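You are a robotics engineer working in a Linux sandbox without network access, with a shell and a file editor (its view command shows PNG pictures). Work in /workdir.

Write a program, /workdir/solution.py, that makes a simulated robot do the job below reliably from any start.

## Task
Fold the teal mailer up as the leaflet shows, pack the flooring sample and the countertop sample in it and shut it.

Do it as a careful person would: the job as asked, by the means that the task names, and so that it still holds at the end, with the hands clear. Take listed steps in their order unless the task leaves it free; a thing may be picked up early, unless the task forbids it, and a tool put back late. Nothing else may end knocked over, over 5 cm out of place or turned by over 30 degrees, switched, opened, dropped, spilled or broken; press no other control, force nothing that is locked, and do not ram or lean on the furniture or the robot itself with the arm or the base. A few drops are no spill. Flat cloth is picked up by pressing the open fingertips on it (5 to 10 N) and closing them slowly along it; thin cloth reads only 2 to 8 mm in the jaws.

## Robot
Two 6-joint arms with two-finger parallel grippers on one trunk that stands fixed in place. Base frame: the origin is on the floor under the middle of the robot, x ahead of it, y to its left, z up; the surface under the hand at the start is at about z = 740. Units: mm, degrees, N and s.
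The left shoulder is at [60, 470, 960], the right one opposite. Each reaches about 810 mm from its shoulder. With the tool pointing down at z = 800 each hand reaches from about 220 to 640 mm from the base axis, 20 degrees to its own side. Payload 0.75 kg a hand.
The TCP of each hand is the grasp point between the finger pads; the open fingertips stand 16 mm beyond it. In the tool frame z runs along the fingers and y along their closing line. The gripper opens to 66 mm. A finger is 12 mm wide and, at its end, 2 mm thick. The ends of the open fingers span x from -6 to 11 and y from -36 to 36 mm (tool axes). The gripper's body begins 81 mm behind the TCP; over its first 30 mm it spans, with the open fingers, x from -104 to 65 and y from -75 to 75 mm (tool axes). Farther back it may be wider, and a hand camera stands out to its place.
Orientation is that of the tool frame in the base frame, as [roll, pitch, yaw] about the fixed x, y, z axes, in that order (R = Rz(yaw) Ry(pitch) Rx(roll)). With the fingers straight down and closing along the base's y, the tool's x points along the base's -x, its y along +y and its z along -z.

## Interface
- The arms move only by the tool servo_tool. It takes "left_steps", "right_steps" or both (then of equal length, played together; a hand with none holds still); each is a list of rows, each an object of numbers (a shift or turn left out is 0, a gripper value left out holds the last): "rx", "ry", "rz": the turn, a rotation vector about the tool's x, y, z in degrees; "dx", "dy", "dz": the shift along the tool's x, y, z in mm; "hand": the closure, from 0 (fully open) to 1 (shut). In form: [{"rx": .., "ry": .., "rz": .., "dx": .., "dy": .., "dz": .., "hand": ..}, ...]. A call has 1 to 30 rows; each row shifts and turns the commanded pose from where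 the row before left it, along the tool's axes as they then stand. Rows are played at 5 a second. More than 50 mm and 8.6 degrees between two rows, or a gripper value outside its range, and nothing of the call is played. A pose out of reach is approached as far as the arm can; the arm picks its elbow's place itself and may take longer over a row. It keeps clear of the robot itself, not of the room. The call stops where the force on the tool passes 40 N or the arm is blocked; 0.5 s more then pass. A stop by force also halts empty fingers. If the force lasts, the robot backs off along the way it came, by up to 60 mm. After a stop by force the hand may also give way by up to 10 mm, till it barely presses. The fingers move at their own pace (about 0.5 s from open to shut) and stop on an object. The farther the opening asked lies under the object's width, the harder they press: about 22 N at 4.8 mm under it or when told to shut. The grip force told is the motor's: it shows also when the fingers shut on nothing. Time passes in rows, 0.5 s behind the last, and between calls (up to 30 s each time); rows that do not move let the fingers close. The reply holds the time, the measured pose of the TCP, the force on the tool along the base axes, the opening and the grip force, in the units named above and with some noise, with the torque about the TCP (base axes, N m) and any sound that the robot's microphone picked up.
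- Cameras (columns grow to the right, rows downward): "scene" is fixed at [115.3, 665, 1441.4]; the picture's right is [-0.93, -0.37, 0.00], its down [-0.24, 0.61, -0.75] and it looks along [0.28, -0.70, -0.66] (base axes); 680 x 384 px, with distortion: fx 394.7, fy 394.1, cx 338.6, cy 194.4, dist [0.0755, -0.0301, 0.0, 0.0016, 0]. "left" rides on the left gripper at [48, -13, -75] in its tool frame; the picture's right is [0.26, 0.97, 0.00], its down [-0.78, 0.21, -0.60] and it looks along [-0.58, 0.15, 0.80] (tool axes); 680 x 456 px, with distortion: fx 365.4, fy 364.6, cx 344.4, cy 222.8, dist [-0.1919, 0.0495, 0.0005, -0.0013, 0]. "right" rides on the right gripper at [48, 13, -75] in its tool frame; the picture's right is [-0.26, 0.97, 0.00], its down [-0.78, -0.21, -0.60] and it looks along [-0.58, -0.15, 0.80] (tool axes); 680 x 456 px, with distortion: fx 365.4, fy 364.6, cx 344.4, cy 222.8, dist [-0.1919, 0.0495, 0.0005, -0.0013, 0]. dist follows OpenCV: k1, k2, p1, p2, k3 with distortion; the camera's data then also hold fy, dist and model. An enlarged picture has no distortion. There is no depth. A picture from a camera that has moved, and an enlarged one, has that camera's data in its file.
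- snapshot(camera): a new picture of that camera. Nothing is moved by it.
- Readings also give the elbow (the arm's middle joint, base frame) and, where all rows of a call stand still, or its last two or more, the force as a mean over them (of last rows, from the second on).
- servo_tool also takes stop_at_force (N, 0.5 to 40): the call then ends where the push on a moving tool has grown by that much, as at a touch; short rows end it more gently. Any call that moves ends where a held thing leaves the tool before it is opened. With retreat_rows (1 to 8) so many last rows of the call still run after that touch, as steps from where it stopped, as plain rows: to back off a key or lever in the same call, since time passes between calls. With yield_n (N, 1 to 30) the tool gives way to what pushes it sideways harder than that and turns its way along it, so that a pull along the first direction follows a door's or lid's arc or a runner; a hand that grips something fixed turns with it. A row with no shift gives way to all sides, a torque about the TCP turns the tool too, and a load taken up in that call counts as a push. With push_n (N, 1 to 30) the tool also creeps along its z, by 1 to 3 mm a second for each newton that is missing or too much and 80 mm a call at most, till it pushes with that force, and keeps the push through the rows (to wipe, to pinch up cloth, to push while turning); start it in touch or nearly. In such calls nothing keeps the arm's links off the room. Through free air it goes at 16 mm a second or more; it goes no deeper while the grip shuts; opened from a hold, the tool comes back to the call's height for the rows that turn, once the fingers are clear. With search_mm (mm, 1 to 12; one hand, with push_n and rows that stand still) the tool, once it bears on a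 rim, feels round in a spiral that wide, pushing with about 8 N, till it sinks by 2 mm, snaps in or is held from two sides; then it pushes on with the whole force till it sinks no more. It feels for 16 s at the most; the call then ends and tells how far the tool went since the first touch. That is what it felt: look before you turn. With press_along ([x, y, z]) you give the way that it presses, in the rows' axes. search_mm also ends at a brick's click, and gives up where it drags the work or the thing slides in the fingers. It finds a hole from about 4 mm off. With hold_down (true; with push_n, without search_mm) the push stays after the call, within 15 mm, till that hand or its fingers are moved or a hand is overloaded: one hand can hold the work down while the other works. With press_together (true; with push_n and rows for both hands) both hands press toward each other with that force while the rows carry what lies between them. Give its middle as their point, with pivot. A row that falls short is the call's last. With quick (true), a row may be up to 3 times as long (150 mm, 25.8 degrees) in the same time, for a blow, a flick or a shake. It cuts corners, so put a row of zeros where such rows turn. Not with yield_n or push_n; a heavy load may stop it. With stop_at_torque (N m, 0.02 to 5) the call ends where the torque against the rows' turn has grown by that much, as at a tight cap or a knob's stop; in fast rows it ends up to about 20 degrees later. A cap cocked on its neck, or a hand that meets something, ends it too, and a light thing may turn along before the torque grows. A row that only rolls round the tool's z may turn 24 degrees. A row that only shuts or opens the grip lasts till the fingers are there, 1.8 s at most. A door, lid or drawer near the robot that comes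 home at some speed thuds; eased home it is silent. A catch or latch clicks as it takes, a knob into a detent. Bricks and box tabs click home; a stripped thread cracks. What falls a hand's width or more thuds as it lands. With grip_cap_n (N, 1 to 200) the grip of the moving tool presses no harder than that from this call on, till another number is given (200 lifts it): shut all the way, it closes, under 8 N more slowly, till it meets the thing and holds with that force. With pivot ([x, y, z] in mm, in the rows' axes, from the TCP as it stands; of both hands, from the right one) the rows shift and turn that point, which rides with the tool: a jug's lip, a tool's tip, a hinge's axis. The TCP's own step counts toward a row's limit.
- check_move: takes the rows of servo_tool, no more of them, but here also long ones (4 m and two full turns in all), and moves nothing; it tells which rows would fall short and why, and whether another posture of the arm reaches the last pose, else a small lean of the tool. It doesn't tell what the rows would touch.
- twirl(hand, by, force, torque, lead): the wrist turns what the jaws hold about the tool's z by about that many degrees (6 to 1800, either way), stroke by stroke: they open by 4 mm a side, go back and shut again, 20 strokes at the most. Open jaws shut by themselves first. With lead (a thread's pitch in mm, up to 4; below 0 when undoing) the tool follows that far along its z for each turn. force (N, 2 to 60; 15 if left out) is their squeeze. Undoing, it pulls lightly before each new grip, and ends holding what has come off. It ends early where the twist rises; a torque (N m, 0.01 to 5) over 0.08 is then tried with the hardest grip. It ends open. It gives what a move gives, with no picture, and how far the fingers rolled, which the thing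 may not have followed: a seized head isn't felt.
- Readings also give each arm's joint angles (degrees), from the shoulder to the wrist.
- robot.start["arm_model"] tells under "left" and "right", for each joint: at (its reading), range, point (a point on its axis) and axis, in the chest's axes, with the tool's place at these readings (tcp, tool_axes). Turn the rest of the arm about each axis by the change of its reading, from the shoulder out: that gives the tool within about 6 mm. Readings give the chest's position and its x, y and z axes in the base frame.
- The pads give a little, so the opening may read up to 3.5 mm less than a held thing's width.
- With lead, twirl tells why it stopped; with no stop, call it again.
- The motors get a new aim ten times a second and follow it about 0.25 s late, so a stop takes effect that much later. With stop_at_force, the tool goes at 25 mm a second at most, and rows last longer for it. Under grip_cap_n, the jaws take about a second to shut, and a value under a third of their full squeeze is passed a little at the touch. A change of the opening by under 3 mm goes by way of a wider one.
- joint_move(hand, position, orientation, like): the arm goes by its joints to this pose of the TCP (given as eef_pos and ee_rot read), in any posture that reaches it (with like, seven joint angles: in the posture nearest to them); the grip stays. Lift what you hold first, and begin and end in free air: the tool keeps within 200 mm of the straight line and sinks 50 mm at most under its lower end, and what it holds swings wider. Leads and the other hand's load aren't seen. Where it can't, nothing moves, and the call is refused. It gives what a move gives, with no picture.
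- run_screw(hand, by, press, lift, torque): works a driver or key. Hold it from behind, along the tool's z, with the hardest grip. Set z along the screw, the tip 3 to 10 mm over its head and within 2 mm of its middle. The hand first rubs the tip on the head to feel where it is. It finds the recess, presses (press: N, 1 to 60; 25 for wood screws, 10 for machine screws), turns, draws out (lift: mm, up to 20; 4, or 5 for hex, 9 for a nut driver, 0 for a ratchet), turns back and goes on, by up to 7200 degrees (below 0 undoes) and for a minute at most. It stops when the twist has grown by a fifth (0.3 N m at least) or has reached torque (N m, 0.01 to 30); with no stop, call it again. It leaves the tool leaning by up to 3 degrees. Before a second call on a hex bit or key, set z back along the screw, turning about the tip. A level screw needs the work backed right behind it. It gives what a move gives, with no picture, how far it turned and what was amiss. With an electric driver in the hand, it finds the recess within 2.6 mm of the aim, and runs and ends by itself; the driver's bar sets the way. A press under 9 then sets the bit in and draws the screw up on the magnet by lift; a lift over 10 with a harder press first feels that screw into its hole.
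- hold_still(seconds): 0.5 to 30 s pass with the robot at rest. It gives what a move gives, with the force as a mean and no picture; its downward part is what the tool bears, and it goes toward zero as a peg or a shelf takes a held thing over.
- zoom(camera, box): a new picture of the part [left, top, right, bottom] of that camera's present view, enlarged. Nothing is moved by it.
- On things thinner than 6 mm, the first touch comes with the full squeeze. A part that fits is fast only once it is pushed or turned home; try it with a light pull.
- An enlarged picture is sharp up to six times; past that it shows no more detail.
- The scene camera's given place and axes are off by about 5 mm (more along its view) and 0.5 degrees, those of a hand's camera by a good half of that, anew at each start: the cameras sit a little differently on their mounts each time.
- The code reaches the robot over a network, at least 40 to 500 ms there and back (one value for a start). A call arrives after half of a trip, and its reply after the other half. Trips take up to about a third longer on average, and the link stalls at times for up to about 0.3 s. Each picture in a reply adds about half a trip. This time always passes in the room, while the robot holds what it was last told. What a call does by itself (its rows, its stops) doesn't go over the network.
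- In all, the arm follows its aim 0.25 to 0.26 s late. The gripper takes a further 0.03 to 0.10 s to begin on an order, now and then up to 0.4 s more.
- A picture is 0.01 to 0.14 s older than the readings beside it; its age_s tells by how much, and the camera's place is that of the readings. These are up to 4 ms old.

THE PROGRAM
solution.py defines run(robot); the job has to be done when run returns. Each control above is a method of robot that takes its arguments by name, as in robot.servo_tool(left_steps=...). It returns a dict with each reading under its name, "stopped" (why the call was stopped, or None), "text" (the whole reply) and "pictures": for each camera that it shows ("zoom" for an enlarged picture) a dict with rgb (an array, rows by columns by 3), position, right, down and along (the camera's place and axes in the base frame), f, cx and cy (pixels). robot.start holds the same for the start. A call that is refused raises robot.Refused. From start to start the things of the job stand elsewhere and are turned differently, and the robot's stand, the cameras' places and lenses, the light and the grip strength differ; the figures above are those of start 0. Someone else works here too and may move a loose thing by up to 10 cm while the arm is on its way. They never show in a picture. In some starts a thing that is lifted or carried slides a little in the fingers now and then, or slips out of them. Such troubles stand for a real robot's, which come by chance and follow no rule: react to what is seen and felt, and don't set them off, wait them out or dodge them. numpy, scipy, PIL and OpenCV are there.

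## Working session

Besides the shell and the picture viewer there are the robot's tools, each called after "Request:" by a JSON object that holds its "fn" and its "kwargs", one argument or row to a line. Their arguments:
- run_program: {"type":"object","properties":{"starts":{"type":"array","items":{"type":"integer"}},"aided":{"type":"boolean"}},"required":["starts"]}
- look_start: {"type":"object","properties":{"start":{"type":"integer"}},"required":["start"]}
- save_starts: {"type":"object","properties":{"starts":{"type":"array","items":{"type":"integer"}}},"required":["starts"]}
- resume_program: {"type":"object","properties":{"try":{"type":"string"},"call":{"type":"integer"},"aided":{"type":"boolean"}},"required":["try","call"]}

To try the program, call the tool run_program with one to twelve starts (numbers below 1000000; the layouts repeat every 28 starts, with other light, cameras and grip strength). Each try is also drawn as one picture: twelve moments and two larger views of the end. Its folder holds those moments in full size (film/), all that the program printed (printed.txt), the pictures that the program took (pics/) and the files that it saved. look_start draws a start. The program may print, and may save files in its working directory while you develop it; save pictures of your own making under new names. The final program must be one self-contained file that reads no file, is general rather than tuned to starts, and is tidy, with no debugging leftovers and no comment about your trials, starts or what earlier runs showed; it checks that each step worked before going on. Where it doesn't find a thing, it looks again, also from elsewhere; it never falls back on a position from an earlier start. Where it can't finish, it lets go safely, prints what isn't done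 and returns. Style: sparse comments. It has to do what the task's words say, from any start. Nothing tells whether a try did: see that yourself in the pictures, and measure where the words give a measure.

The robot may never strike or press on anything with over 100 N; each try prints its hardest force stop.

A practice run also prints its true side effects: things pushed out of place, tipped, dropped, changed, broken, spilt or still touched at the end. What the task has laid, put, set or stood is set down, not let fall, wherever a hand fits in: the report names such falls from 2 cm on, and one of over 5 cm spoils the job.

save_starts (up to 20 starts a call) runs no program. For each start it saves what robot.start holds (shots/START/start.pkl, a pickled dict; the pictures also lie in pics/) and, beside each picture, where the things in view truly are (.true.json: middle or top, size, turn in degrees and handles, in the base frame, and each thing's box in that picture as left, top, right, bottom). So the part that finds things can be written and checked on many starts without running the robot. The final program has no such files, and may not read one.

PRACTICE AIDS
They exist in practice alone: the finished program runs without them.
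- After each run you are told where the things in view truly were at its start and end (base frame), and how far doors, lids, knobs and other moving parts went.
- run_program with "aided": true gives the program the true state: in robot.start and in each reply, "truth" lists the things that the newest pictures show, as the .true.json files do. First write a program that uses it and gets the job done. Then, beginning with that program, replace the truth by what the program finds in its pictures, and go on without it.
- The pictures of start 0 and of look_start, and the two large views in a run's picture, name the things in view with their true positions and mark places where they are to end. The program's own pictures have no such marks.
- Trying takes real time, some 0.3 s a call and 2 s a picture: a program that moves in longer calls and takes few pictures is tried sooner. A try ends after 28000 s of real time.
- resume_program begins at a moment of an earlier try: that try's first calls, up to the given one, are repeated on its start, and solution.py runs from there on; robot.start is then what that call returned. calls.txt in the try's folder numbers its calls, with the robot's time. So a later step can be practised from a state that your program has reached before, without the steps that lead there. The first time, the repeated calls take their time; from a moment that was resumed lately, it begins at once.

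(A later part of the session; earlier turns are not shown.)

```bash
cd /workdir && ls && wc -l src/* dev/*.py && cat dev/dry2.py
```

```text
dev
pics
runs
shots
solution.py
src
start0
   354 src/a_arms.py
   264 src/b_vision.py
   192 src/c_sight.py
   763 src/d_job.py
     8 dev/a1.py
    12 dev/a2.py
    18 dev/a3.py
    19 dev/a4.py
    22 dev/a5.py
    14 dev/a6.py
     8 dev/a7.py
    20 dev/a8.py
    12 dev/a9.py
    20 dev/b1.py
    22 dev/b2.py
    12 dev/b3.py
    10 dev/base.py
     9 dev/c1.py
    20 dev/c2.py
    12 dev/c3.py
    25 dev/c4.py
     6 dev/c5.py
    52 dev/dry.py
    64 dev/dry2.py
    23 dev/e1.py
    15 dev/e10.py
    16 dev/e11.py
    19 dev/e2.py
    13 dev/e3.py
    14 dev/e4.py
    16 dev/e5.py
    14 dev/e5b.py
    12 dev/e6.py
    14 dev/e7.py
    14 dev/e8.py
     6 dev/e9.py
     5 dev/ed.py
    89 dev/geo.py
    43 dev/lg.py
    54 dev/lib0.py
   144 dev/lib1.py
   177 dev/lib2.py
    11 dev/lp.py
    11 dev/mk.py
    12 dev/mont.py
    16 dev/ov.py
    62 dev/over.py
    28 dev/p1.py
    18 dev/pv.py
    11 dev/q.py
   104 dev/s1.py
    30 dev/s2.py
    20 dev/s3.py
     6 dev/s4.py
    67 dev/s5.py
    72 dev/s6.py
     5 dev/s9.py
    11 dev/t1.py
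    20 dev/v1.py
    16 dev/v10.py
    10 dev/v11.py
     8 dev/v2.py
    17 dev/v3.py
    33 dev/v4.py
    36 dev/v5.py
    13 dev/v6.py
    12 dev/v7.py
    17 dev/v8.py
    16 dev/v9.py
     9 dev/w1.py
    10 dev/w2.py
    12 dev/w3.py
    13 dev/x1.py
  3372 total
"""python3 dev/dry2.py [start]: run solution.py on a kinematic fake; prints the least margins per step"""
import sys,pickle,numpy as np,builtins
sys.path.insert(0,'.'); import solution as S
from scipy.spatial.transform import Rotation as Rot
st=pickle.load(open('shots/%s/start.pkl'%(sys.argv[1:] or ['4'])[0],'rb'))
RANGE={s:np.delete(np.array(st['arm_model'][h]['range']),2,0) for s,h in S.NAME.items()}
def grid(x,y,z): return np.array([[a,b,c] for a in np.linspace(*x) for b in np.linspace(*y) for c in np.linspace(*z)])
BODY=np.r_[grid((-18,21,3),(-75,75,9),(-105,-72,3)),grid((-104,-38,4),(-25,25,3),(-140,-100,2)),grid((40,65,2),(-10,10,2),(-92,-68,2)),grid((-40,40,3),(-35,35,3),(-230,-111,5))]
FING=np.array([[x*t+5.5*(1-t),s*(33+30*t),16-68*t] for t in np.linspace(0,1,8) for x in(-25,31) for s in(1,-1)])
LIM=dict(reach=25,dq=5,lim=12,q5=15,low=35,plate=20,hands=35,row=0,far=20)
class Fake:
    class Refused(Exception): pass
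    def __init__(s): s.start=dict(st); s.cmd=None; s.m={}; s.t=0; s.t0=0; s.cap=False
    def note(s,k,v):
        if v<s.m.get(k,(1e9,))[0]: s.m[k]=(v,'%s:%d'%[w for w in spy.where() if w[1]>LINE and w[0] not in('call','<lambda>','servo_tool')][-1])
    def attach(s):
        if s.cmd is None: A=spy.job.arms; s.cmd={k:A[k].command[:2] for k in S.NAME}; s.q={k:A[k].q.copy() for k in S.NAME}; s.g={k:0 for k in S.NAME}
    def reply(s):
        if spy.job is None: return dict(pictures=st['pictures'])
        s.attach(); r=dict(heard='click',t=s.t,stopped=None,text='t:',pictures={**st['pictures'],'zoom':st['pictures']['scene']})
        for k,h in S.NAME.items():
            p,R=S.forward(k,s.q[k]); r[h+'_eef_pos']=p; r[h+'_ee_rot']=Rot.from_matrix(R).as_euler('xyz',degrees=True); r[h+'_joint angles']=np.insert(s.q[k],2,0); r[h+'_contact_force']=np.zeros(3); r[h+'_finger_gap']=66*(1-s.g[k]) if s.g[k]<1 else 60. if s.cap else 49. if any(w[0] in('pack','make_room') for w in spy.where()) else 6.
        return r
    def servo_tool(s,left_steps=None,right_steps=None,**kw):
        s.attach(); s.cap=kw.get('grip_cap_n',200)<20; W={k:w for k,w in ((-1,left_steps),(1,right_steps)) if w}; s.t+=.7
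        for i in range(len(next(iter(W.values())))):
            s.t+=.2
            for k,w in W.items():
                h=S.NAME[k][0]; r=w[i]; p,R=s.cmd[k]; d=np.array([r[x] for x in ('dx','dy','dz')]); t=np.array([r[x] for x in ('rx','ry','rz')])
                s.note('row',min(50-np.linalg.norm(d),(8.6-np.linalg.norm(t))*5))
                p=p+R@d; R=R@S.turn(t); s.cmd[k]=(p,R); s.g[k]=r['hand']; a=spy.job.arms[k]
                s.note(h+'reach',603-np.linalg.norm(p-R[:,2]*199.8-S.shoulder(k)))
                q=S.inverse(k,p,R,s.q[k]); s.note(h+'dq',25-np.abs(q-s.q[k]).max()); lim=np.minimum(q-RANGE[k][:,0],RANGE[k][:,1]-q); s.note(h+'lim%d'%(lim.argmin()+1),lim.min()); s.note(h+'q5',abs(q[4]))
                g=S.gravity(q); q=q+S.SAG*g-a.slack*(S.FRICTION+.1*abs(g))-a.load; P,Q=a.pose(q)
                if P[2]<740: q=a.joints(P+[0,0,740-P[2]],Q,q)
                s.q[k]=q
            B={}
            for k in S.NAME:
                h=S.NAME[k][0]; p,R=S.forward(k,s.q[k]); B[k]=p+BODY@R.T; s.note(h+'far',610-(B[k][:,0]-.25*(B[k][:,2]-740)).max())
                s.note(h+'low',B[k][:,2].min()-740); p,R=s.cmd[k]; K=p+np.r_[BODY,FING]@R.T; s.note(h+"plate",np.maximum(K[:,0]-175,K[:,2]-830).min())
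            s.note('hands',np.linalg.norm(B[1][:,None]-B[-1],axis=2).min())
        return s.reply()
    def joint_move(s,**k): return s.reply()
    def hold_still(s,seconds): s.t+=seconds; return s.reply()
    def zoom(s,**k): return s.reply()
    snapshot=zoom
    def failed(s,why): builtins.print('   Failed:',why,spy.where()[-4:])
    def report(s,name):
        builtins.print(name,'..%d %.0fs'%(spy.n,s.t-s.t0),' '.join('%s=%.0f@%s'%(k,*v) for k,v in s.m.items() if v[0]<[x for j,x in LIM.items() if j in k][0])); s.m={}; s.t0=s.t

import json,glob
T={}
for p in glob.glob('shots/%s/pics/*.true.json'%(sys.argv[1:] or ['4'])[0]):
    t=json.load(open(p)); T.update({x['name']:x for x in (t if isinstance(t,list) else t.get('things',t))})
LINE=S.Sight.__init__.__code__.co_firstlineno
def look(s,*guesses):
    for g in guesses: s.state=S.bent(s.state,g[0])
    return 0
def calibrate(s):
    m=T['teal mailer']; s.state[[0,1,5]]=*m['centre'][:2],m['yaw']; s.rest(-1,1); s.tour()
S.Sight.outline=lambda s,v:S.Fit(s.state,0,0,0); S.Sight.look=look; S.Sight.calibrate=calibrate; S.Sight.view=lambda s,c:getattr(s,'scene',None) or S.View(st['pictures']['scene'],s.arms,0,np.zeros(6)); S.Sight.zoomed=lambda *a:None
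S.search=lambda shape,*a:np.r_[T[shape.name]['centre'][:2],740,0,0,T[shape.name]['yaw']]
S.Sight.fit_sample=lambda s,shape,v,state:state
f=Fake(); spy=S.Spy(f); S.DRY=f; S.run(spy)
```

```bash
cd /workdir && cat src/a_arms.py
```

```text
"""Folds the teal mailer, packs the two samples in it and shuts it.

Units are mm, degrees and N. Points on the mailer are (u, v, z) from the middle of its floor:
u to the right, v toward the lid, z up from the table. A side is +1 (right) or -1 (left).
"""
from collections import namedtuple
from contextlib import suppress

import cv2
import numpy as np
from scipy.spatial.transform import Rotation

TABLE = 740.0
PLATE_EDGE, PLATE_TOP = 180.0, 833.0
UP = np.array([0.0, 0.0, 1.0])
FREE = np.zeros(3)
RIGHT, LEFT = 1, -1
NAME = {RIGHT: 'right', LEFT: 'left'}


class Failed(Exception):
    """A step did not work out."""


# ---------------------------------------------------------------- geometry

def unit(v):
    v = np.asarray(v, float)
    return v / np.linalg.norm(v)


def cs(degrees):
    return np.cos(np.radians(degrees)), np.sin(np.radians(degrees))


def turn(vector):
    """The rotation matrix of a rotation vector in degrees."""
    return cv2.Rodrigues(np.radians(np.asarray(vector, float)))[0]


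def rot(axis, degrees):
    return turn(unit(axis) * degrees)


def frame(z, x):
    z = unit(z)
    x = unit(x - z * np.dot(x, z))
    return np.c_[x, np.cross(z, x), z]


def wrap(degrees, period=360):
    return (degrees + period / 2) % period - period / 2


# ---------------------------------------------------------------- arms

UPPER_ARM, FOREARM, HAND_LENGTH = np.array([59.55, 0, 300]), 300.0, 199.8
FLANGE = np.array([[0.0, 0, 1], [0, 1, 0], [-1, 0, 0]])
TIP = np.array([5.5, 0, 16])
OPENING = 66.0
# The joints' give under a load (degrees per N m), their sag and their friction (degrees).
GIVE = np.array([.2, .2, .16, .8, .42, 1])
SAG = np.array([0, .16, .13, 0, 0, 0])
FRICTION = np.array([.2, .42, .2, .22, .3, .25])

# A waypoint of the fingertips; what is left as None stays as it was.
Way = namedtuple('Way', 'point axes gap force', defaults=(None, None, None))
Row = namedtuple('Row', 'point axes gap')


def shoulder(side):
    return np.array([60, -470 * side, 960.0])


def links(side, q):
    """The elbow, the wrist and the tool's axes at joint angles q."""
    axes = turn((0, 0, side * q[0])) @ turn((0, q[1], 0))
    elbow = shoulder(side) + axes @ UPPER_ARM
    axes = axes @ turn((0, q[2] - 90, 0))
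    wrist = elbow + axes[:, 0] * FOREARM
    return elbow, wrist, axes @ turn((side * q[3], 0, 0)) @ turn((0, q[4], 0)) @ turn((side * q[5], 0, 0)) @ FLANGE


def forward(side, q):
    _, wrist, axes = links(side, q)
    return wrist + axes[:, 2] * HAND_LENGTH, axes


def inverse(side, point, axes, near):
    w = point - axes[:, 2] * HAND_LENGTH - shoulder(side)
    upper, crank = np.linalg.norm(UPPER_ARM), np.arctan2(UPPER_ARM[0], UPPER_ARM[2])
    bend = np.arccos(np.clip((w @ w - upper ** 2 - FOREARM ** 2) / (2 * upper * FOREARM), -1, 1))
    lean = np.arctan2(np.hypot(*w[:2]), w[2]) - np.arctan2(FOREARM * np.sin(bend), upper + FOREARM * np.cos(bend))
    waist, q2, q3 = np.degrees([np.arctan2(w[1], w[0]), lean - crank, bend + crank])
    m = (turn((0, 0, waist)) @ turn((0, q2 + q3 - 90, 0))).T @ axes @ FLANGE.T
    q4, q5, q6 = np.degrees([np.arctan2(m[1, 0], -m[2, 0]), np.arccos(np.clip(m[0, 0], -1, 1)),
                             np.arctan2(m[0, 1], m[0, 2])])
    postures = [near + wrap(np.array([side * waist, q2, q3, side * (q4 + flip), sign * q5, side * (q6 + flip)]) - near)
                for sign, flip in ((1, 0), (-1, 180))]
    return min(postures, key=lambda q: np.abs(q - near).sum())


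def base_shift(side, offsets, error):
    """How far an arm's base is off, given its joints' offsets and its tool's error over the middle of the table."""
    q = np.array([54, 45, 75, 0, 60, 54.0])
    return error + forward(side, q)[0] - forward(side, q + offsets)[0]


def gravity(q):
    """The torque of the arm's weight on each joint, in N m."""
    (c2, s2), (c3, s3), (c5, s5) = cs(q[1]), cs(q[1] + q[2] - 90), cs(q[4])
    at_elbow = 1.325 * FOREARM * c3 + 71 * (c3 * c5 - s3 * s5 * cs(q[3])[0])
    return .00981 * np.array([0, 2.18 * (UPPER_ARM[0] * c2 + UPPER_ARM[2] * s2) + at_elbow, at_elbow, 0, 0, 0])


class Arm:
    """One arm: where its fingertips are, and the commands that bring its soft joints to an aim."""

    def __init__(self, side, reply):
        self.side, self.name = side, NAME[side]
        self.tip = TIP
        self.offsets, self.shift = np.zeros(6), np.zeros(3)
        self.read(reply)
        self.opening = min(self.gap, OPENING)
        self.aim = self.q.copy()
        self.slack, self.bias, self.load = np.zeros((3, 6))
        self.command = self.row()

    def read(self, reply):
        axes = Rotation.from_euler('xyz', reply[self.name + '_ee_rot'], degrees=True).as_matrix()
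        angles = np.delete(reply[self.name + '_joint angles'], 2)
        self.q = inverse(self.side, np.array(reply[self.name + '_eef_pos']), axes, angles)
        self.gap = reply[self.name + '_finger_gap']

    def pose(self, q):
        point, axes = forward(self.side, q + self.offsets)
        return point + self.shift + axes @ self.tip, axes

    @property
    def point(self):
        return self.pose(self.q)[0]

    @property
    def goal(self):
        return self.pose(self.aim)[0]

    @property
    def axes(self):
        return self.pose(self.aim)[1]

    def joints(self, point, axes, near):
        return inverse(self.side, point - self.shift - axes @ self.tip, axes, near + self.offsets) - self.offsets

    def stay(self):
        """Takes the place that the fingertips have got to as their aim."""
        self.aim = self.joints(self.point, self.axes, self.aim)
        return self.point

    def row(self):
        weight = gravity(self.aim)
        lead = self.slack * (FRICTION + .1 * np.abs(weight)) - SAG * weight + self.load + self.bias
        return Row(*forward(self.side, self.aim + lead), self.opening)

    def torques(self, q, force):
        point = self.pose(q)[0]
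        return np.array([(self.pose(q + .01 * d)[0] - point) @ force for d in np.eye(6)]) / np.radians(10)

    def path(self, end, end_axes, step, swing_step):
        """Joint angles along a straight line; the wrist rolls the long way round where its range asks for it."""
        start, axes = self.pose(self.aim)
        swing = Rotation.align_vectors(end_axes[:, 2], axes[:, 2])[0].as_rotvec(degrees=True)
        short = Rotation.from_matrix((turn(swing) @ axes).T @ end_axes).as_rotvec(degrees=True)[2]
        paths = []
        for twist in (short, short - 360 * np.sign(short)):
            count = np.ceil(max(1, np.linalg.norm(end - start) / step, np.linalg.norm([*swing, twist]) / swing_step))
            path = [self.aim]
            for t in np.arange(1, count + 1) / count:
                between = turn(swing * t) @ axes @ turn((0, 0, twist * t))
                path.append(self.joints(start + (end - start) * t, between, path[-1]))
            paths.append(np.array(path[1:]))
            if np.abs(paths[-1]).max() < 174:
                break
        return min(paths, key=lambda path: np.abs(path).max())

    def rows(self, ways, step, swing_step):
        rows = []
        for way in (Way(*w) for w in ways):
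            path = self.path(np.asarray(way.point, float), self.axes if way.axes is None else way.axes, step, swing_step)
            gaps = np.linspace(self.opening, self.opening if way.gap is None else way.gap, len(path) + 1)[1:]
            for q, gap in zip(path, gaps):
                load = self.load if way.force is None else GIVE * self.torques(q, way.force)
                growth = (load - self.load) * ((load - self.load) * load > 0)
                self.slack = np.clip(self.slack + (q - self.aim + growth) / .12, -1, 1)
                self.bias = self.bias * np.exp(-np.abs(q - self.aim).max() / 8)
                self.aim, self.load, self.opening = q, load, gap
                rows.append(self.row())
        return rows

    def spheres(self):
        """Spheres (x, y, z, radius) that cover the arm, to mask it in pictures."""
        elbow, wrist, axes = links(self.side, self.q + self.offsets)
        arm = [(*p, 48) for p in np.r_[np.linspace(shoulder(self.side), elbow, 8), np.linspace(elbow, wrist, 8)]]
        hand = [(0, 0, z, 45) for z in (-170, -130)] + [(-75, 0, -120, 38), (55, 0, -82, 26)]
        hand += [(0, y, -90, 28) for y in range(-60, 61, 30)]
        hand += [(5.5 - .06 * s, k * (self.gap / 2 + 1 + .25 * s), 16 - s, 7 + .3 * s)
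                 for s in (0, 5, 11, 18, 26, 36, 48, 62) for k in (1, -1)]
        hand = np.array(hand)
        return np.r_[arm, np.c_[wrist + (hand[:, :3] + UP * HAND_LENGTH) @ axes.T, hand[:, 3]]] + [*self.shift, 0]


class Arms:
    """Plays waypoints on both arms. Indexed by side."""

    def __init__(self, robot):
        self.robot = robot
        self.reply = robot.start
        self.arm = {side: Arm(side, robot.start) for side in NAME}
        self.heard = ''

    def __getitem__(self, side):
        return self.arm[side]

    def take(self, reply):
        self.reply = reply
        self.heard += reply.get('heard') or ''
        for arm in self.arm.values():
            arm.read(reply)

    def sync(self, side, row):
        """Sets the commanded pose absolutely, as a stop leaves it unknown."""
        arm = self[side]
        angles = Rotation.from_matrix(row.axes).as_euler('xyz', degrees=True)
        with suppress(self.robot.Refused):
            self.take(self.robot.joint_move(hand=arm.name, position=row.point.tolist(), orientation=angles.tolist(),
                                            like=self.reply[arm.name + '_joint angles']))
        arm.command = row

    def steps(self, side, rows):
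        steps, last = [], self[side].command
        for row in rows:
            shift = last.axes.T @ (row.point - last.point)
            spin = Rotation.from_matrix(last.axes.T @ row.axes).as_rotvec(degrees=True)
            steps.append(dict(zip(('dx', 'dy', 'dz', 'rx', 'ry', 'rz'), map(float, (*shift, *spin))),
                              hand=float(np.clip(1 - row.gap / OPENING, 0, 1))))
            last = row
        return steps

    def within_limits(self, side, rows):
        out = [self[side].command]
        for row in rows:
            last = out[-1]
            spin = Rotation.from_matrix(last.axes.T @ row.axes).as_rotvec(degrees=True)
            count = int(max(np.linalg.norm(row.point - last.point) / 49, np.linalg.norm(spin) / 8.5)) + 1
            out += [Row(last.point + (row.point - last.point) * t, last.axes @ turn(spin * t), row.gap)
                    for t in np.arange(1, count + 1) / count]
        return out[1:]

    def play(self, rows, rest=0, **options):
        rows = {side: self.within_limits(side, r) for side, r in rows.items()}
        count = max(map(len, rows.values())) + rest
        rows = {side: r + r[-1:] * (count - len(r)) for side, r in rows.items()}
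        done = 0
        while done < count:
            steps = {NAME[side] + '_steps': self.steps(side, r[done:done + 30]) for side, r in rows.items()}
            try:
                self.take(self.robot.servo_tool(**steps, **options))
            except self.robot.Refused as refusal:
                self.halt(str(refusal))
            stop = self.reply['stopped']
            if stop and 'held thing' not in stop:
                self.halt(stop)
            done = done + int(stop.split()[3]) if stop else min(done + 30, count)
            for side, r in rows.items():
                self[side].command = r[done - 1]
                if stop:
                    self.sync(side, r[done - 1])
            if 'out of reach' in self.reply['text']:
                self.halt('out of reach')

    def halt(self, why):
        for side, arm in self.arm.items():
            arm.aim, arm.opening = arm.q.copy(), arm.command.gap
            arm.slack, arm.bias, arm.load = np.zeros((3, 6))
            self.sync(side, arm.row())
        raise Failed('an arm was stopped: ' + why)

    def together(self, ways, step=30, swing=5.5, rest=0, **options):
        self.play({side: self[side].rows(w, step, swing) for side, w in ways.items()}, rest, **options)

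    def go(self, side, *ways, **options):
        self.together({side: ways}, **options)

    def settle(self, side, tries=3, tolerance=.8):
        """Takes up what the joints' friction has left of the way to the aim."""
        arm = self[side]
        for _ in range(tries):
            if np.linalg.norm(arm.point - arm.goal) <= tolerance:
                break
            error = arm.aim - arm.q
            off = np.abs(error) > .06
            arm.bias = arm.bias + error * off * np.where(arm.slack * np.sign(error) > .6, 1, .5)
            arm.slack = np.where(off, np.sign(error), arm.slack)
            self.play({side: [arm.row()]})

    def calm(self, side):
        """Centres the command in the friction band, so that a resting arm does not creep."""
        self[side].slack = np.zeros(6)
        self.play({side: [self[side].row()]})

    def grip(self, side, gap=0, rest=3):
        self[side].opening = gap
        self.play({side: [self[side].row()]}, rest, grip_cap_n=200)

    def press(self, side, force):
        self.go(side, (self[side].stay(), None, None, -force * UP))
        self.calm(side)

    def land(self, sides, force, step=2.5):
        """Lowers the fingertips till they sink no more, and presses them down."""
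        start = {side: self[side].goal for side in sides}
        sinking = list(sides)
        for k in range(1, 14):
            height = {side: self[side].point[2] for side in sinking}
            self.together({side: [(start[side] - UP * k * step,)] for side in sinking})
            sinking = [side for side in sinking if k == 1 or height[side] - self[side].point[2] > .45 * step]
            if not sinking:
                break
        self.together({side: [(self[side].stay(), None, None, -force * UP)] for side in sides})

    def skim(self, side, end, height=1.4):
        """Moves a fingertip along just over the table, where it would stick if it touched."""
        arm, extra = self[side], 0
        spots = list(np.linspace(arm.goal, end, 7))
        for _ in range(20):
            self.go(side, (np.r_[spots[0][:2], TABLE + height + extra], None, None, FREE))
            missing = TABLE + height - arm.point[2]
            extra += .7 * missing
            if abs(missing) < .9:
                spots.pop(0)
            if not spots:
                break

    def release(self, side, gap=30, back=70):
        """Opens the fingers and draws them back."""
        arm = self[side]
        point = arm.goal
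        self.go(side, (point, None, None, FREE), (point, None, gap), (point,), (point,), (point - arm.axes[:, 2] * back,))

    def lift(self, *sides, height=90):
        self.together({side: [(self[side].goal + 3 * UP, None, None, FREE), (np.r_[self[side].goal[:2], TABLE + height],)]
                       for side in sides})

    def wait(self, seconds):
        self.take(self.robot.hold_still(seconds=seconds))
```

```bash
cd /workdir && cat src/d_job.py | head -420
```

```text
# ---------------------------------------------------------------- the job

HALF_DEPTH, WALL, LID = 56.6, 65.2, 109.2
# Where the mailer is put (x, y, yaw) so that the hands can get at a part of it.
FOR_BACK, FOR_EARS, FOR_FRONT, FOR_LID = (305, 0, -90), (316, 0, -90), (333, 15, -56), (340, 0, -90)
FOR_SIDE = {RIGHT: (308, 25, -75), LEFT: (305, -15, -105)}
# The blank sweeps the table this far to either side.
WORK_WIDTH = 275
# Nearer to the robot's plate than this, a hand on the table has to lean away from it.
NEAR = PLATE_EDGE + 90


def crease_force(length, angle, radius):
    """About what it takes to bend a crease of that length, at that distance from it."""
    return .074 * length * (min(angle, 12) + .38 * max(0, angle - 12)) / radius


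class Flap:
    """A flap that lies on the table, and the open hand that works on it with one finger."""

    def __init__(self, job, crease, lean, camera):
        self.job, self.lean, self.camera = job, lean, camera
        if crease == 'front':
            self.side, self.hinge, self.length, self.width = RIGHT, (55, -HALF_DEPTH), 65, 180
            self.ways = (0, -1), (1, 0)
        else:
            self.side = crease[1]
            u, v, self.length, self.width = {'back ear': (90, 82, 50.2, 60), 'inner': (165, 0, 61, 107)}[crease[0]]
            self.hinge, self.ways = (self.side * u, v), ((self.side, 0), (0, -1))
        corner = TIP[0] + 5 * camera * np.sign(lean)
        self.outer_tip = np.array([corner, np.sign(self.axes(0)[:, 1] @ self.out) * OPENING / 2, TIP[2]])

    @property
    def out(self):
        return self.job.way(*self.ways[0])

    def at(self, out, z):
        return self.job.at(*self.hinge, z) + out * self.out

    def axes(self, tilt):
        toward = self.job.way(*self.ways[1])
        return rot(np.cross(UP, self.out), tilt) @ leaning(toward, self.lean, self.camera * toward)


class Job(Sight):

    def __init__(self, robot):
        super().__init__(robot)
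        self.samples = {}

    # ------------------------------------------------------------ the mailer's frame

    @property
    def u(self):
        return np.array([*cs(self.state[5]), 0])

    @property
    def v(self):
        return np.cross(UP, self.u)

    def way(self, u, v):
        return u * self.u + v * self.v

    def at(self, u, v, z):
        return np.r_[self.state[:2], TABLE + z] + self.way(u, v)

    def across(self, side, lean, tilt=0):
        """A hand that closes along v and leans to its side."""
        return rot(self.u, tilt) @ leaning(side * self.u, lean, -side * self.u)

    def along(self, lean, tilt=0):
        """A hand that closes along u and leans toward the front."""
        return rot(self.v, tilt) @ leaning(-self.v, lean, -self.v)

    def lies_at(self, place, within):
        return np.linalg.norm((self.state[[0, 1, 5]] - place) * (1, 1, 2)) < within

    def way_to(self, place, point):
        """The points that one on the mailer passes, and the turns so far, as the mailer slides to a place."""
        shift, spin = np.r_[place[:2] - self.state[:2], 0], place[2] - self.state[5]
        middle, count = self.at(0, 0, 0), int(2 + abs(spin) / 8)
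        return [(middle + shift * t + rot(UP, spin * t) @ (point - middle), rot(UP, spin * t))
                for t in np.arange(1, count + 1) / count]

    # ------------------------------------------------------------ trying and checking

    def until(self, what, action, done, tries=4):
        for _ in range(tries):
            try:
                action()
            except Failed:
                self.withdraw(LEFT, RIGHT)
                self.look()
            if done():
                return
        raise Failed(f'could not {what}')

    def withdraw(self, *sides):
        for side in sides:
            arm = self.arms[side]
            with suppress(Failed):
                if arm.point[2] < TABLE + 150:
                    self.arms.release(side, min(OPENING, arm.gap + 25), 50)
                    self.arms.lift(side, height=max(130, arm.goal[2] - TABLE))
        self.rest(*sides)

    def still_there(self):
        """A last look before a hand closes in."""
        if self.look() > 25:
            raise Failed('the mailer was moved')

    def stands(self, crease, low, high):
        """Looks whether a crease's angle is in the range."""
        self.look(anywhere(crease, (low + high) / 2, 0, 110))
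        return low <= self.angle(crease) <= high

    # ------------------------------------------------------------ moving and holding the mailer

    def press_on(self, spots, axes, force):
        """Puts shut fingers on the blank."""
        for side in spots:
            self.arms[side].tip = TIP
        self.arms.together({side: [(self.at(*spot, 90), axes[side], 0, FREE)] for side, spot in spots.items()}, swing=7, rest=1)
        self.still_there()
        self.arms.together({side: [(self.at(*spot, 8),)] for side, spot in spots.items()})
        self.arms.land(spots, force)

    def hold_floor(self, side, spot, axes, force):
        self.press_on({side: spot}, {side: axes}, force)
        self.arms.calm(side)

    def drag(self, place):
        """Slides the flat blank on the table with a finger on each side flap."""
        def awkward(side, spot):
            points = [self.at(*spot, 0), self.way_to(place, self.at(*spot, 0))[-1][0]]
            reach = max(np.linalg.norm((p + 55 * outward(side) - shoulder(side))[:2]) for p in points)
            return max(0, reach - 510) / 30 + max(0, 290 - min(p[0] for p in points)) / 20 + abs(spot[0]) / 300

        def pushing(side):
            start = self.arms[side].point
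            points = [p for p, _ in self.way_to(place, start)]
            end = points[-1] + .12 * (points[-1] - start)
            force = 5 * (end - start) / max(10, np.linalg.norm(end - start)) - 12 * UP
            return [(p, None, None, force) for p in (*points, end)]

        spots = {side: min(((side * u, v) for u in (125, 195) for v in (40, 0, -35)), key=lambda s: awkward(side, s))
                 for side in NAME}
        self.press_on(spots, {side: leaning(sided(side, 2 * (self.at(*spot, 0)[0] < NEAR), 1), 15, -AHEAD)
                              for side, spot in spots.items()}, 10)
        self.arms.together({side: pushing(side) for side in NAME}, step=10)
        self.state[[0, 1, 5]] = place
        self.arms.lift(LEFT, RIGHT)

    def bring(self, place, within=14):
        """Slides the mailer to a place, by a wall or an ear if one stands."""
        def slide():
            ears = [side for side in (LEFT, RIGHT) if self.angle(('back ear', side)) > 80]
            if ears:
                if self.angle('back') > 70:
                    self.hold_front(ears[0], 10, 20)
                else:
                    self.hold_upright(ears[0], 85, 85)
                self.carry(ears[0], place)
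                self.arms.release(ears[0], 30, 90)
            else:
                self.drag(place)
            self.rest(LEFT, RIGHT)
            self.look()

        if not self.lies_at(place, within):
            self.until('slide the mailer', slide, lambda: self.lies_at(place, within), 6)

    def hold_front(self, side, u, lean=28):
        """Pinches the front wall and holds the mailer down by it."""
        self.arms[side].tip = TIP
        axes = self.across(side, lean)
        spot = lambda: self.at(side * u, -HALF_DEPTH - 1, 46)
        self.arms.go(side, (spot() + 60 * UP - 30 * axes[:, 2], axes, 42, FREE), swing=7, rest=1)
        self.still_there()
        axes = self.across(side, lean)
        self.arms.go(side, (spot() - 35 * axes[:, 2], axes), (spot(),))
        self.arms.settle(side, 1)
        self.arms.grip(side)
        self.arms.press(side, 16)

    def hold_upright(self, side, u, v):
        """Pinches a side wall or a back ear."""
        self.arms[side].tip = TIP
        self.arms.go(side, (self.at(side * u, v, 95), self.along(8, -side * 2), 30, FREE), swing=7, rest=1)
        self.still_there()
        self.arms.go(side, (self.at(side * u, v, 75), self.along(8, -side * 2)), (self.at(side * u, v, 28),), step=15)
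        self.arms.settle(side, 2)
        self.arms.grip(side)

    def carry(self, side, place):
        """Slides the mailer with the hand that holds it."""
        arm = self.arms[side]
        self.arms.go(side, *[(p + UP, spin @ arm.axes, None, FREE) for p, spin in self.way_to(place, arm.goal)], step=8, swing=3)
        self.arms.settle(side)
        self.state[[0, 1, 5]] = place

    # ------------------------------------------------------------ flaps that lie flat

    def pry(self, crease, lean, camera, cap, top=30, rate=2.5):
        """Clamps a flap between one finger at its edge and one behind its crease, and rocks it up."""
        flap = Flap(self, crease, lean, camera)
        side, arms = flap.side, self.arms
        arm = arms[side]
        arm.tip = outer = flap.outer_tip
        inner = outer * (1, -1, 1)
        arms.go(side, (flap.at(flap.length + 9, 70), flap.axes(6), OPENING, FREE), swing=7, rest=1)
        self.still_there()
        arms.go(side, (flap.at(flap.length + 9, 5), flap.axes(6)))
        arms.land([side], 12)
        arm.shift = arm.shift - (arm.point[2] - TABLE) * UP
        edge = arm.point

        # The inner finger's height on the card tells how the hand is really tilted.
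        arm.tip, pivot = inner, edge + flap.axes(2.6) @ (inner - outer)
        arms.go(side, (pivot, flap.axes(2.6), None, -12 * UP), (pivot, flap.axes(-1.5)))
        skew = np.degrees((arm.point[2] - TABLE - 2.6) / 67)

        # The outer finger nudges the blank, so that it is right at the edge.
        arm.tip = outer
        arms.go(side, (edge + 2 * UP, flap.axes(6 + skew), None, FREE))
        arms.skim(side, flap.at(flap.length - 4, 0))
        arms.land([side], 12, 1.5)
        edge = arm.point
        if edge[2] > TABLE + 1.8:
            raise Failed('the finger got on top of the flap')
        self.state[:2] += flap.out[:2] * ((edge - flap.at(flap.length, 0)) @ flap.out)
        arm.tip, pivot = inner, edge + flap.axes(2.6 + skew) @ (inner - outer)
        load = -20.5 * UP - 3.5 * flap.out
        arms.go(side, (pivot, flap.axes(2.6 + skew), None, -12 * UP), (pivot, flap.axes(2 + skew), None, -20.5 * UP))
        arms.go(side, *[(pivot - k * flap.out, None, OPENING - 2 * k, load) for k in range(4)], (pivot - 3 * flap.out, None, 0),
                rest=2, grip_cap_n=cap)
        arm.tip = inner * (1, (arm.gap + 2) / OPENING, 1)
        pivot = arm.stay()
        arms.go(side, (pivot, flap.axes(-10), None, load), swing=2.5)
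        arms.go(side, (pivot, flap.axes(-top), None, load), swing=rate, rest=10)
        if arm.gap < 30:
            raise Failed('the flap slipped off the finger')
        arms.go(side, (pivot, None, OPENING, -3 * UP), (pivot, None, None, FREE), (pivot + 15 * UP,), (pivot + 80 * UP, flap.axes(0)))
        arms.grip(side, OPENING, 0)
        self.state = bent(self.state, {crease: .3 * top})

    def fold(self, crease, lean, camera, tilt, end, step, dwell):
        """Gets a finger under a pried flap and folds it far over, as the card springs back."""
        flap = Flap(self, crease, lean, camera)
        side, length = flap.side, flap.length
        self.arms[side].tip = flap.outer_tip
        radius = length - 12
        force = lambda t: crease_force(flap.width, t, radius)
        arc = lambda t, r=radius: flap.at(r * cs(t)[0], 2 + r * cs(t)[1])
        push = lambda t: force(t) * (UP * cs(t)[0] - flap.out * cs(t)[1])
        over = lambda *span: [(arc(t), None, None, push(t)) for t in np.linspace(*span)]
        rising = [(flap.at(length * cs(t)[0] - 2 - cs(tilt)[1] * min(12, t), max(2, length * cs(t)[1] - 12 * cs(tilt)[0])),
                   None, None, -flap.out * max(7, force(t))) for t in range(4, 76 - tilt, 7)]
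        self.arms.go(side, (flap.at(length + 8, 80), flap.axes(tilt), OPENING, FREE), (flap.at(length + 8, 5),))
        self.arms.skim(side, flap.at(length - 1, 0))
        self.arms.go(side, *rising, *over(85 - tilt, 120, 6), step=step)
        # The blank turns a little about the finger that holds it.
        self.state = bent(self.state, {crease: 120})
        self.look()
        self.arms.go(side, *over(125, end, 6), step=step)
        self.arms.wait(dwell)
        self.arms.go(side, *[(arc(t), None, None, push(t) * max(0, t - 110) / 70) for t in np.arange(end - 16, 79, -15)],
                     (arc(75, length + 8), None, None, FREE), (arc(80, length + 45),), step=20)

    def fold_back_ear(self, side):
        ear = 'back ear', side

        def action():
            self.bring(FOR_BACK, 24)
            if self.angle(ear) < 20:
                self.pry(ear, 15, 1, 8)
            self.hold_floor(-side, (-side * 50, 10), leaning(outward(-side), 30, -AHEAD), 20)
            self.fold(ear, 0, 1, 8, 168, 10, 7)
            self.arms.lift(-side)
            self.rest(LEFT, RIGHT)

        self.until(f'fold the {NAME[side]} back ear', action, lambda: self.stands(ear, 85, 115), 5)

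    def fold_front(self):
        """The wall has to end just short of upright, so that the side walls' rims pass inside it."""
        end = 146

        def action():
            nonlocal end
            self.bring(FOR_FRONT)
            if self.angle('front') < 20:
                self.pry('front', 0, -1, 12, 19, .6)
            elif self.angle('front') > 70:
                end += (88.5 - self.angle('front')) / .65
            self.hold_floor(LEFT, (-48, 22), leaning(-self.u, 24, -self.v), 23)
            self.fold('front', 10, -1, 12, min(end, 160), 2.5, 10)
            self.arms.lift(LEFT)
            self.rest(LEFT, RIGHT)

        self.until('fold the front wall', action, lambda: self.stands('front', 86, 100), 10)

    def sweep_front_ear(self, side):
        """Sweeps the ear round to the wall's inside and pinches its crease."""
        self.arms[side].tip = TIP
        axes, radius = self.across(side, 15, 2), 36

        def at(t, gap=None, up=0):
            u, v = radius * np.array(cs(t))
            gap = max(0, v + 10) if gap is None else gap
            return (self.at(side * (90 + u), v - 59 - gap / 2, np.interp(t, (20, 70), (48, 40)) + up),
                    rot(self.u, np.interp(t, (-10, 50), (-17, 0))) @ axes, gap)

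        def push(t):
            return crease_force(60, max(0, t), radius) * self.way(-side * cs(t)[1], cs(t)[0]) * (t < 125)

        self.arms.go(side, (*at(-52, 0, 55), FREE), at(-52), swing=7)
        self.arms.go(side, *[(*at(t), push(t)) for t in (*range(-38, 106, 13), 120, 130, 140)], step=12)
        self.arms.go(side, at(150, 20), at(162, 10), (at(180, 0)[0] + 1.5 * self.v, axes, 0), rest=25)
        if self.arms[side].gap > 4:
            self.state = bent(self.state, {('front ear', side): 100})
        self.arms.go(side, at(160, 18), *map(at, (140, 120, 100, 85)), at(85, None, 60), step=15)

    def fold_front_ear(self, side):
        def action():
            self.bring(FOR_EARS)
            self.hold_front(-side, 42)
            self.sweep_front_ear(side)
            self.arms.release(-side, 40)
            self.rest(LEFT, RIGHT)
            self.look()

        self.until(f'fold the {NAME[side]} front ear', action, lambda: self.angle(('front ear', side)) > 80)

    def pry_side(self, side):
        inner = 'inner', side

        def action():
            self.bring(FOR_EARS, 24)
            self.pry(inner, 0, 1, 9)
            self.rest(side)

        self.until(f'lift the {NAME[side]} side flap', action, lambda: self.stands(inner, 4, 25), 5)

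    # ------------------------------------------------------------ back and side walls

    def haul_back_wall(self):
        """Pinches the left back ear and swings the wall up by it till the ear meets the floor; keeps hold."""
        arm, start = self.arms[LEFT], max(0, self.angle('back'))
        arm.tip = TIP
        ear = lambda t: self.at(-87, HALF_DEPTH + 39 * (cs(t)[0] - cs(t)[1]), 1.5 + 39 * (cs(t)[0] + cs(t)[1]))
        axes = lambda t: self.along(min(t, 88) - 46)
        self.arms.go(LEFT, (ear(start) + 70 * UP, axes(max(35, start)), 30, FREE), (ear(start) + 25 * UP,), (ear(start), axes(start)))
        self.arms.settle(LEFT)
        self.arms.grip(LEFT)
        off = arm.point - ear(start)
        self.arms.go(LEFT, *[(ear(t) + off, axes(t), 0, -UP * np.interp(t, (40, 80), (2, 10))) for t in np.linspace(start, 95, 13)[1:]],
                     step=2.5, swing=2)
        self.arms.calm(LEFT)

    def raise_back_wall(self):
        self.until('take hold of the front wall', lambda: self.hold_front(RIGHT, 40), lambda: self.arms[RIGHT].opening == 0)
        self.carry(RIGHT, FOR_SIDE[RIGHT])
        self.arms.press(RIGHT, 16)
        self.look()
        for _ in range(3):
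            self.haul_back_wall()
            if self.stands('back', 84, 100):
                self.arms.release(RIGHT, 40, 90)
                return self.arms.press(LEFT, 21)
            self.arms.release(LEFT)
            self.stands('back', 20, 60)
        raise Failed('could not raise the back wall')

    def ease_back_wall(self, degrees):
        """Lets the held wall lean out a little, as the side wall's rim must pass inside it."""
        arm, hinge, spin = self.arms[LEFT], self.at(0, HALF_DEPTH, 1.5), rot(self.u, -degrees)
        self.arms.go(LEFT, (hinge + spin @ (arm.stay() - hinge), spin @ arm.axes, None, -7 * UP), step=1.5)
        self.arms.settle(LEFT)
        self.arms.calm(LEFT)
        self.state[MAILER.index['back']] -= degrees

    def lean_lid_back(self):
        """Bends the lid back, so that its wings are out of the side flaps' way."""
        self.arms[RIGHT].tip = TIP
        at = lambda t, u, r, off=0: self.at(u, HALF_DEPTH - r * cs(t)[1] - off * cs(t)[0], 66.7 + r * cs(t)[0] - off * cs(t)[1])
        place = self.state[[0, 1, 5]]
        for _ in range(3):
            self.arms.go(RIGHT, (at(15, 65, 145), self.along(22, 30), 0, FREE), (at(8, -5, 145),), swing=7)
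            self.arms.go(RIGHT, *[(at(t, -5, 150, 6),) for t in np.linspace(0, -60, 8)], step=7, rest=20)
            self.arms.go(RIGHT, *[(at(t, -5, 145, 6),) for t in np.linspace(-60, -15, 4)], (at(0, 95, 150),), step=15)
            self.rest(RIGHT)
            self.look(anywhere('lid', -32, -60, 10))
            if not self.lies_at(place, 20):
                self.hold_front(RIGHT, 40)
                self.carry(RIGHT, place)
                self.arms.release(RIGHT, 40, 90)
                self.rest(RIGHT)
                self.look()
            if self.angle('lid') < -22:
                return
        raise Failed('could not bend the lid back')

    def beside(self, side, finger, lean, u, z, tilt, gap, inward=0, down=0):
        """A waypoint that has the outer (1) or the inner (-1) fingertip at (u, z) beside or in the mailer."""
        c, s = finger * gap / 2 * np.array(cs(tilt))
        return self.at(side * (u - c), -8, z + s), self.along(lean, side * tilt), gap, -inward * side * self.u - down * UP

    def lift_side(self, side):
        """Gets a finger under the side flap and creases the outer wall upright."""
        self.arms[side].tip = TIP
        at = lambda u, z, tilt, inward=0: self.beside(side, 1, 0, u, z, tilt, OPENING, inward)

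        def arc(t):
            radius = np.interp(t, (0, 45), (122, 106))
            return at(95 + radius * cs(t)[0], 4 + radius * cs(t)[1], 45, 2 * cs(t)[1])

        self.arms.go(side, at(240, 110, 30), at(240, 25, 45), at(238, 5, 45), swing=7)
        self.arms.go(side, *map(arc, (0, 8, 16, 24, 32, 42, 52, 62, 72, 82, 92)), step=6)
```

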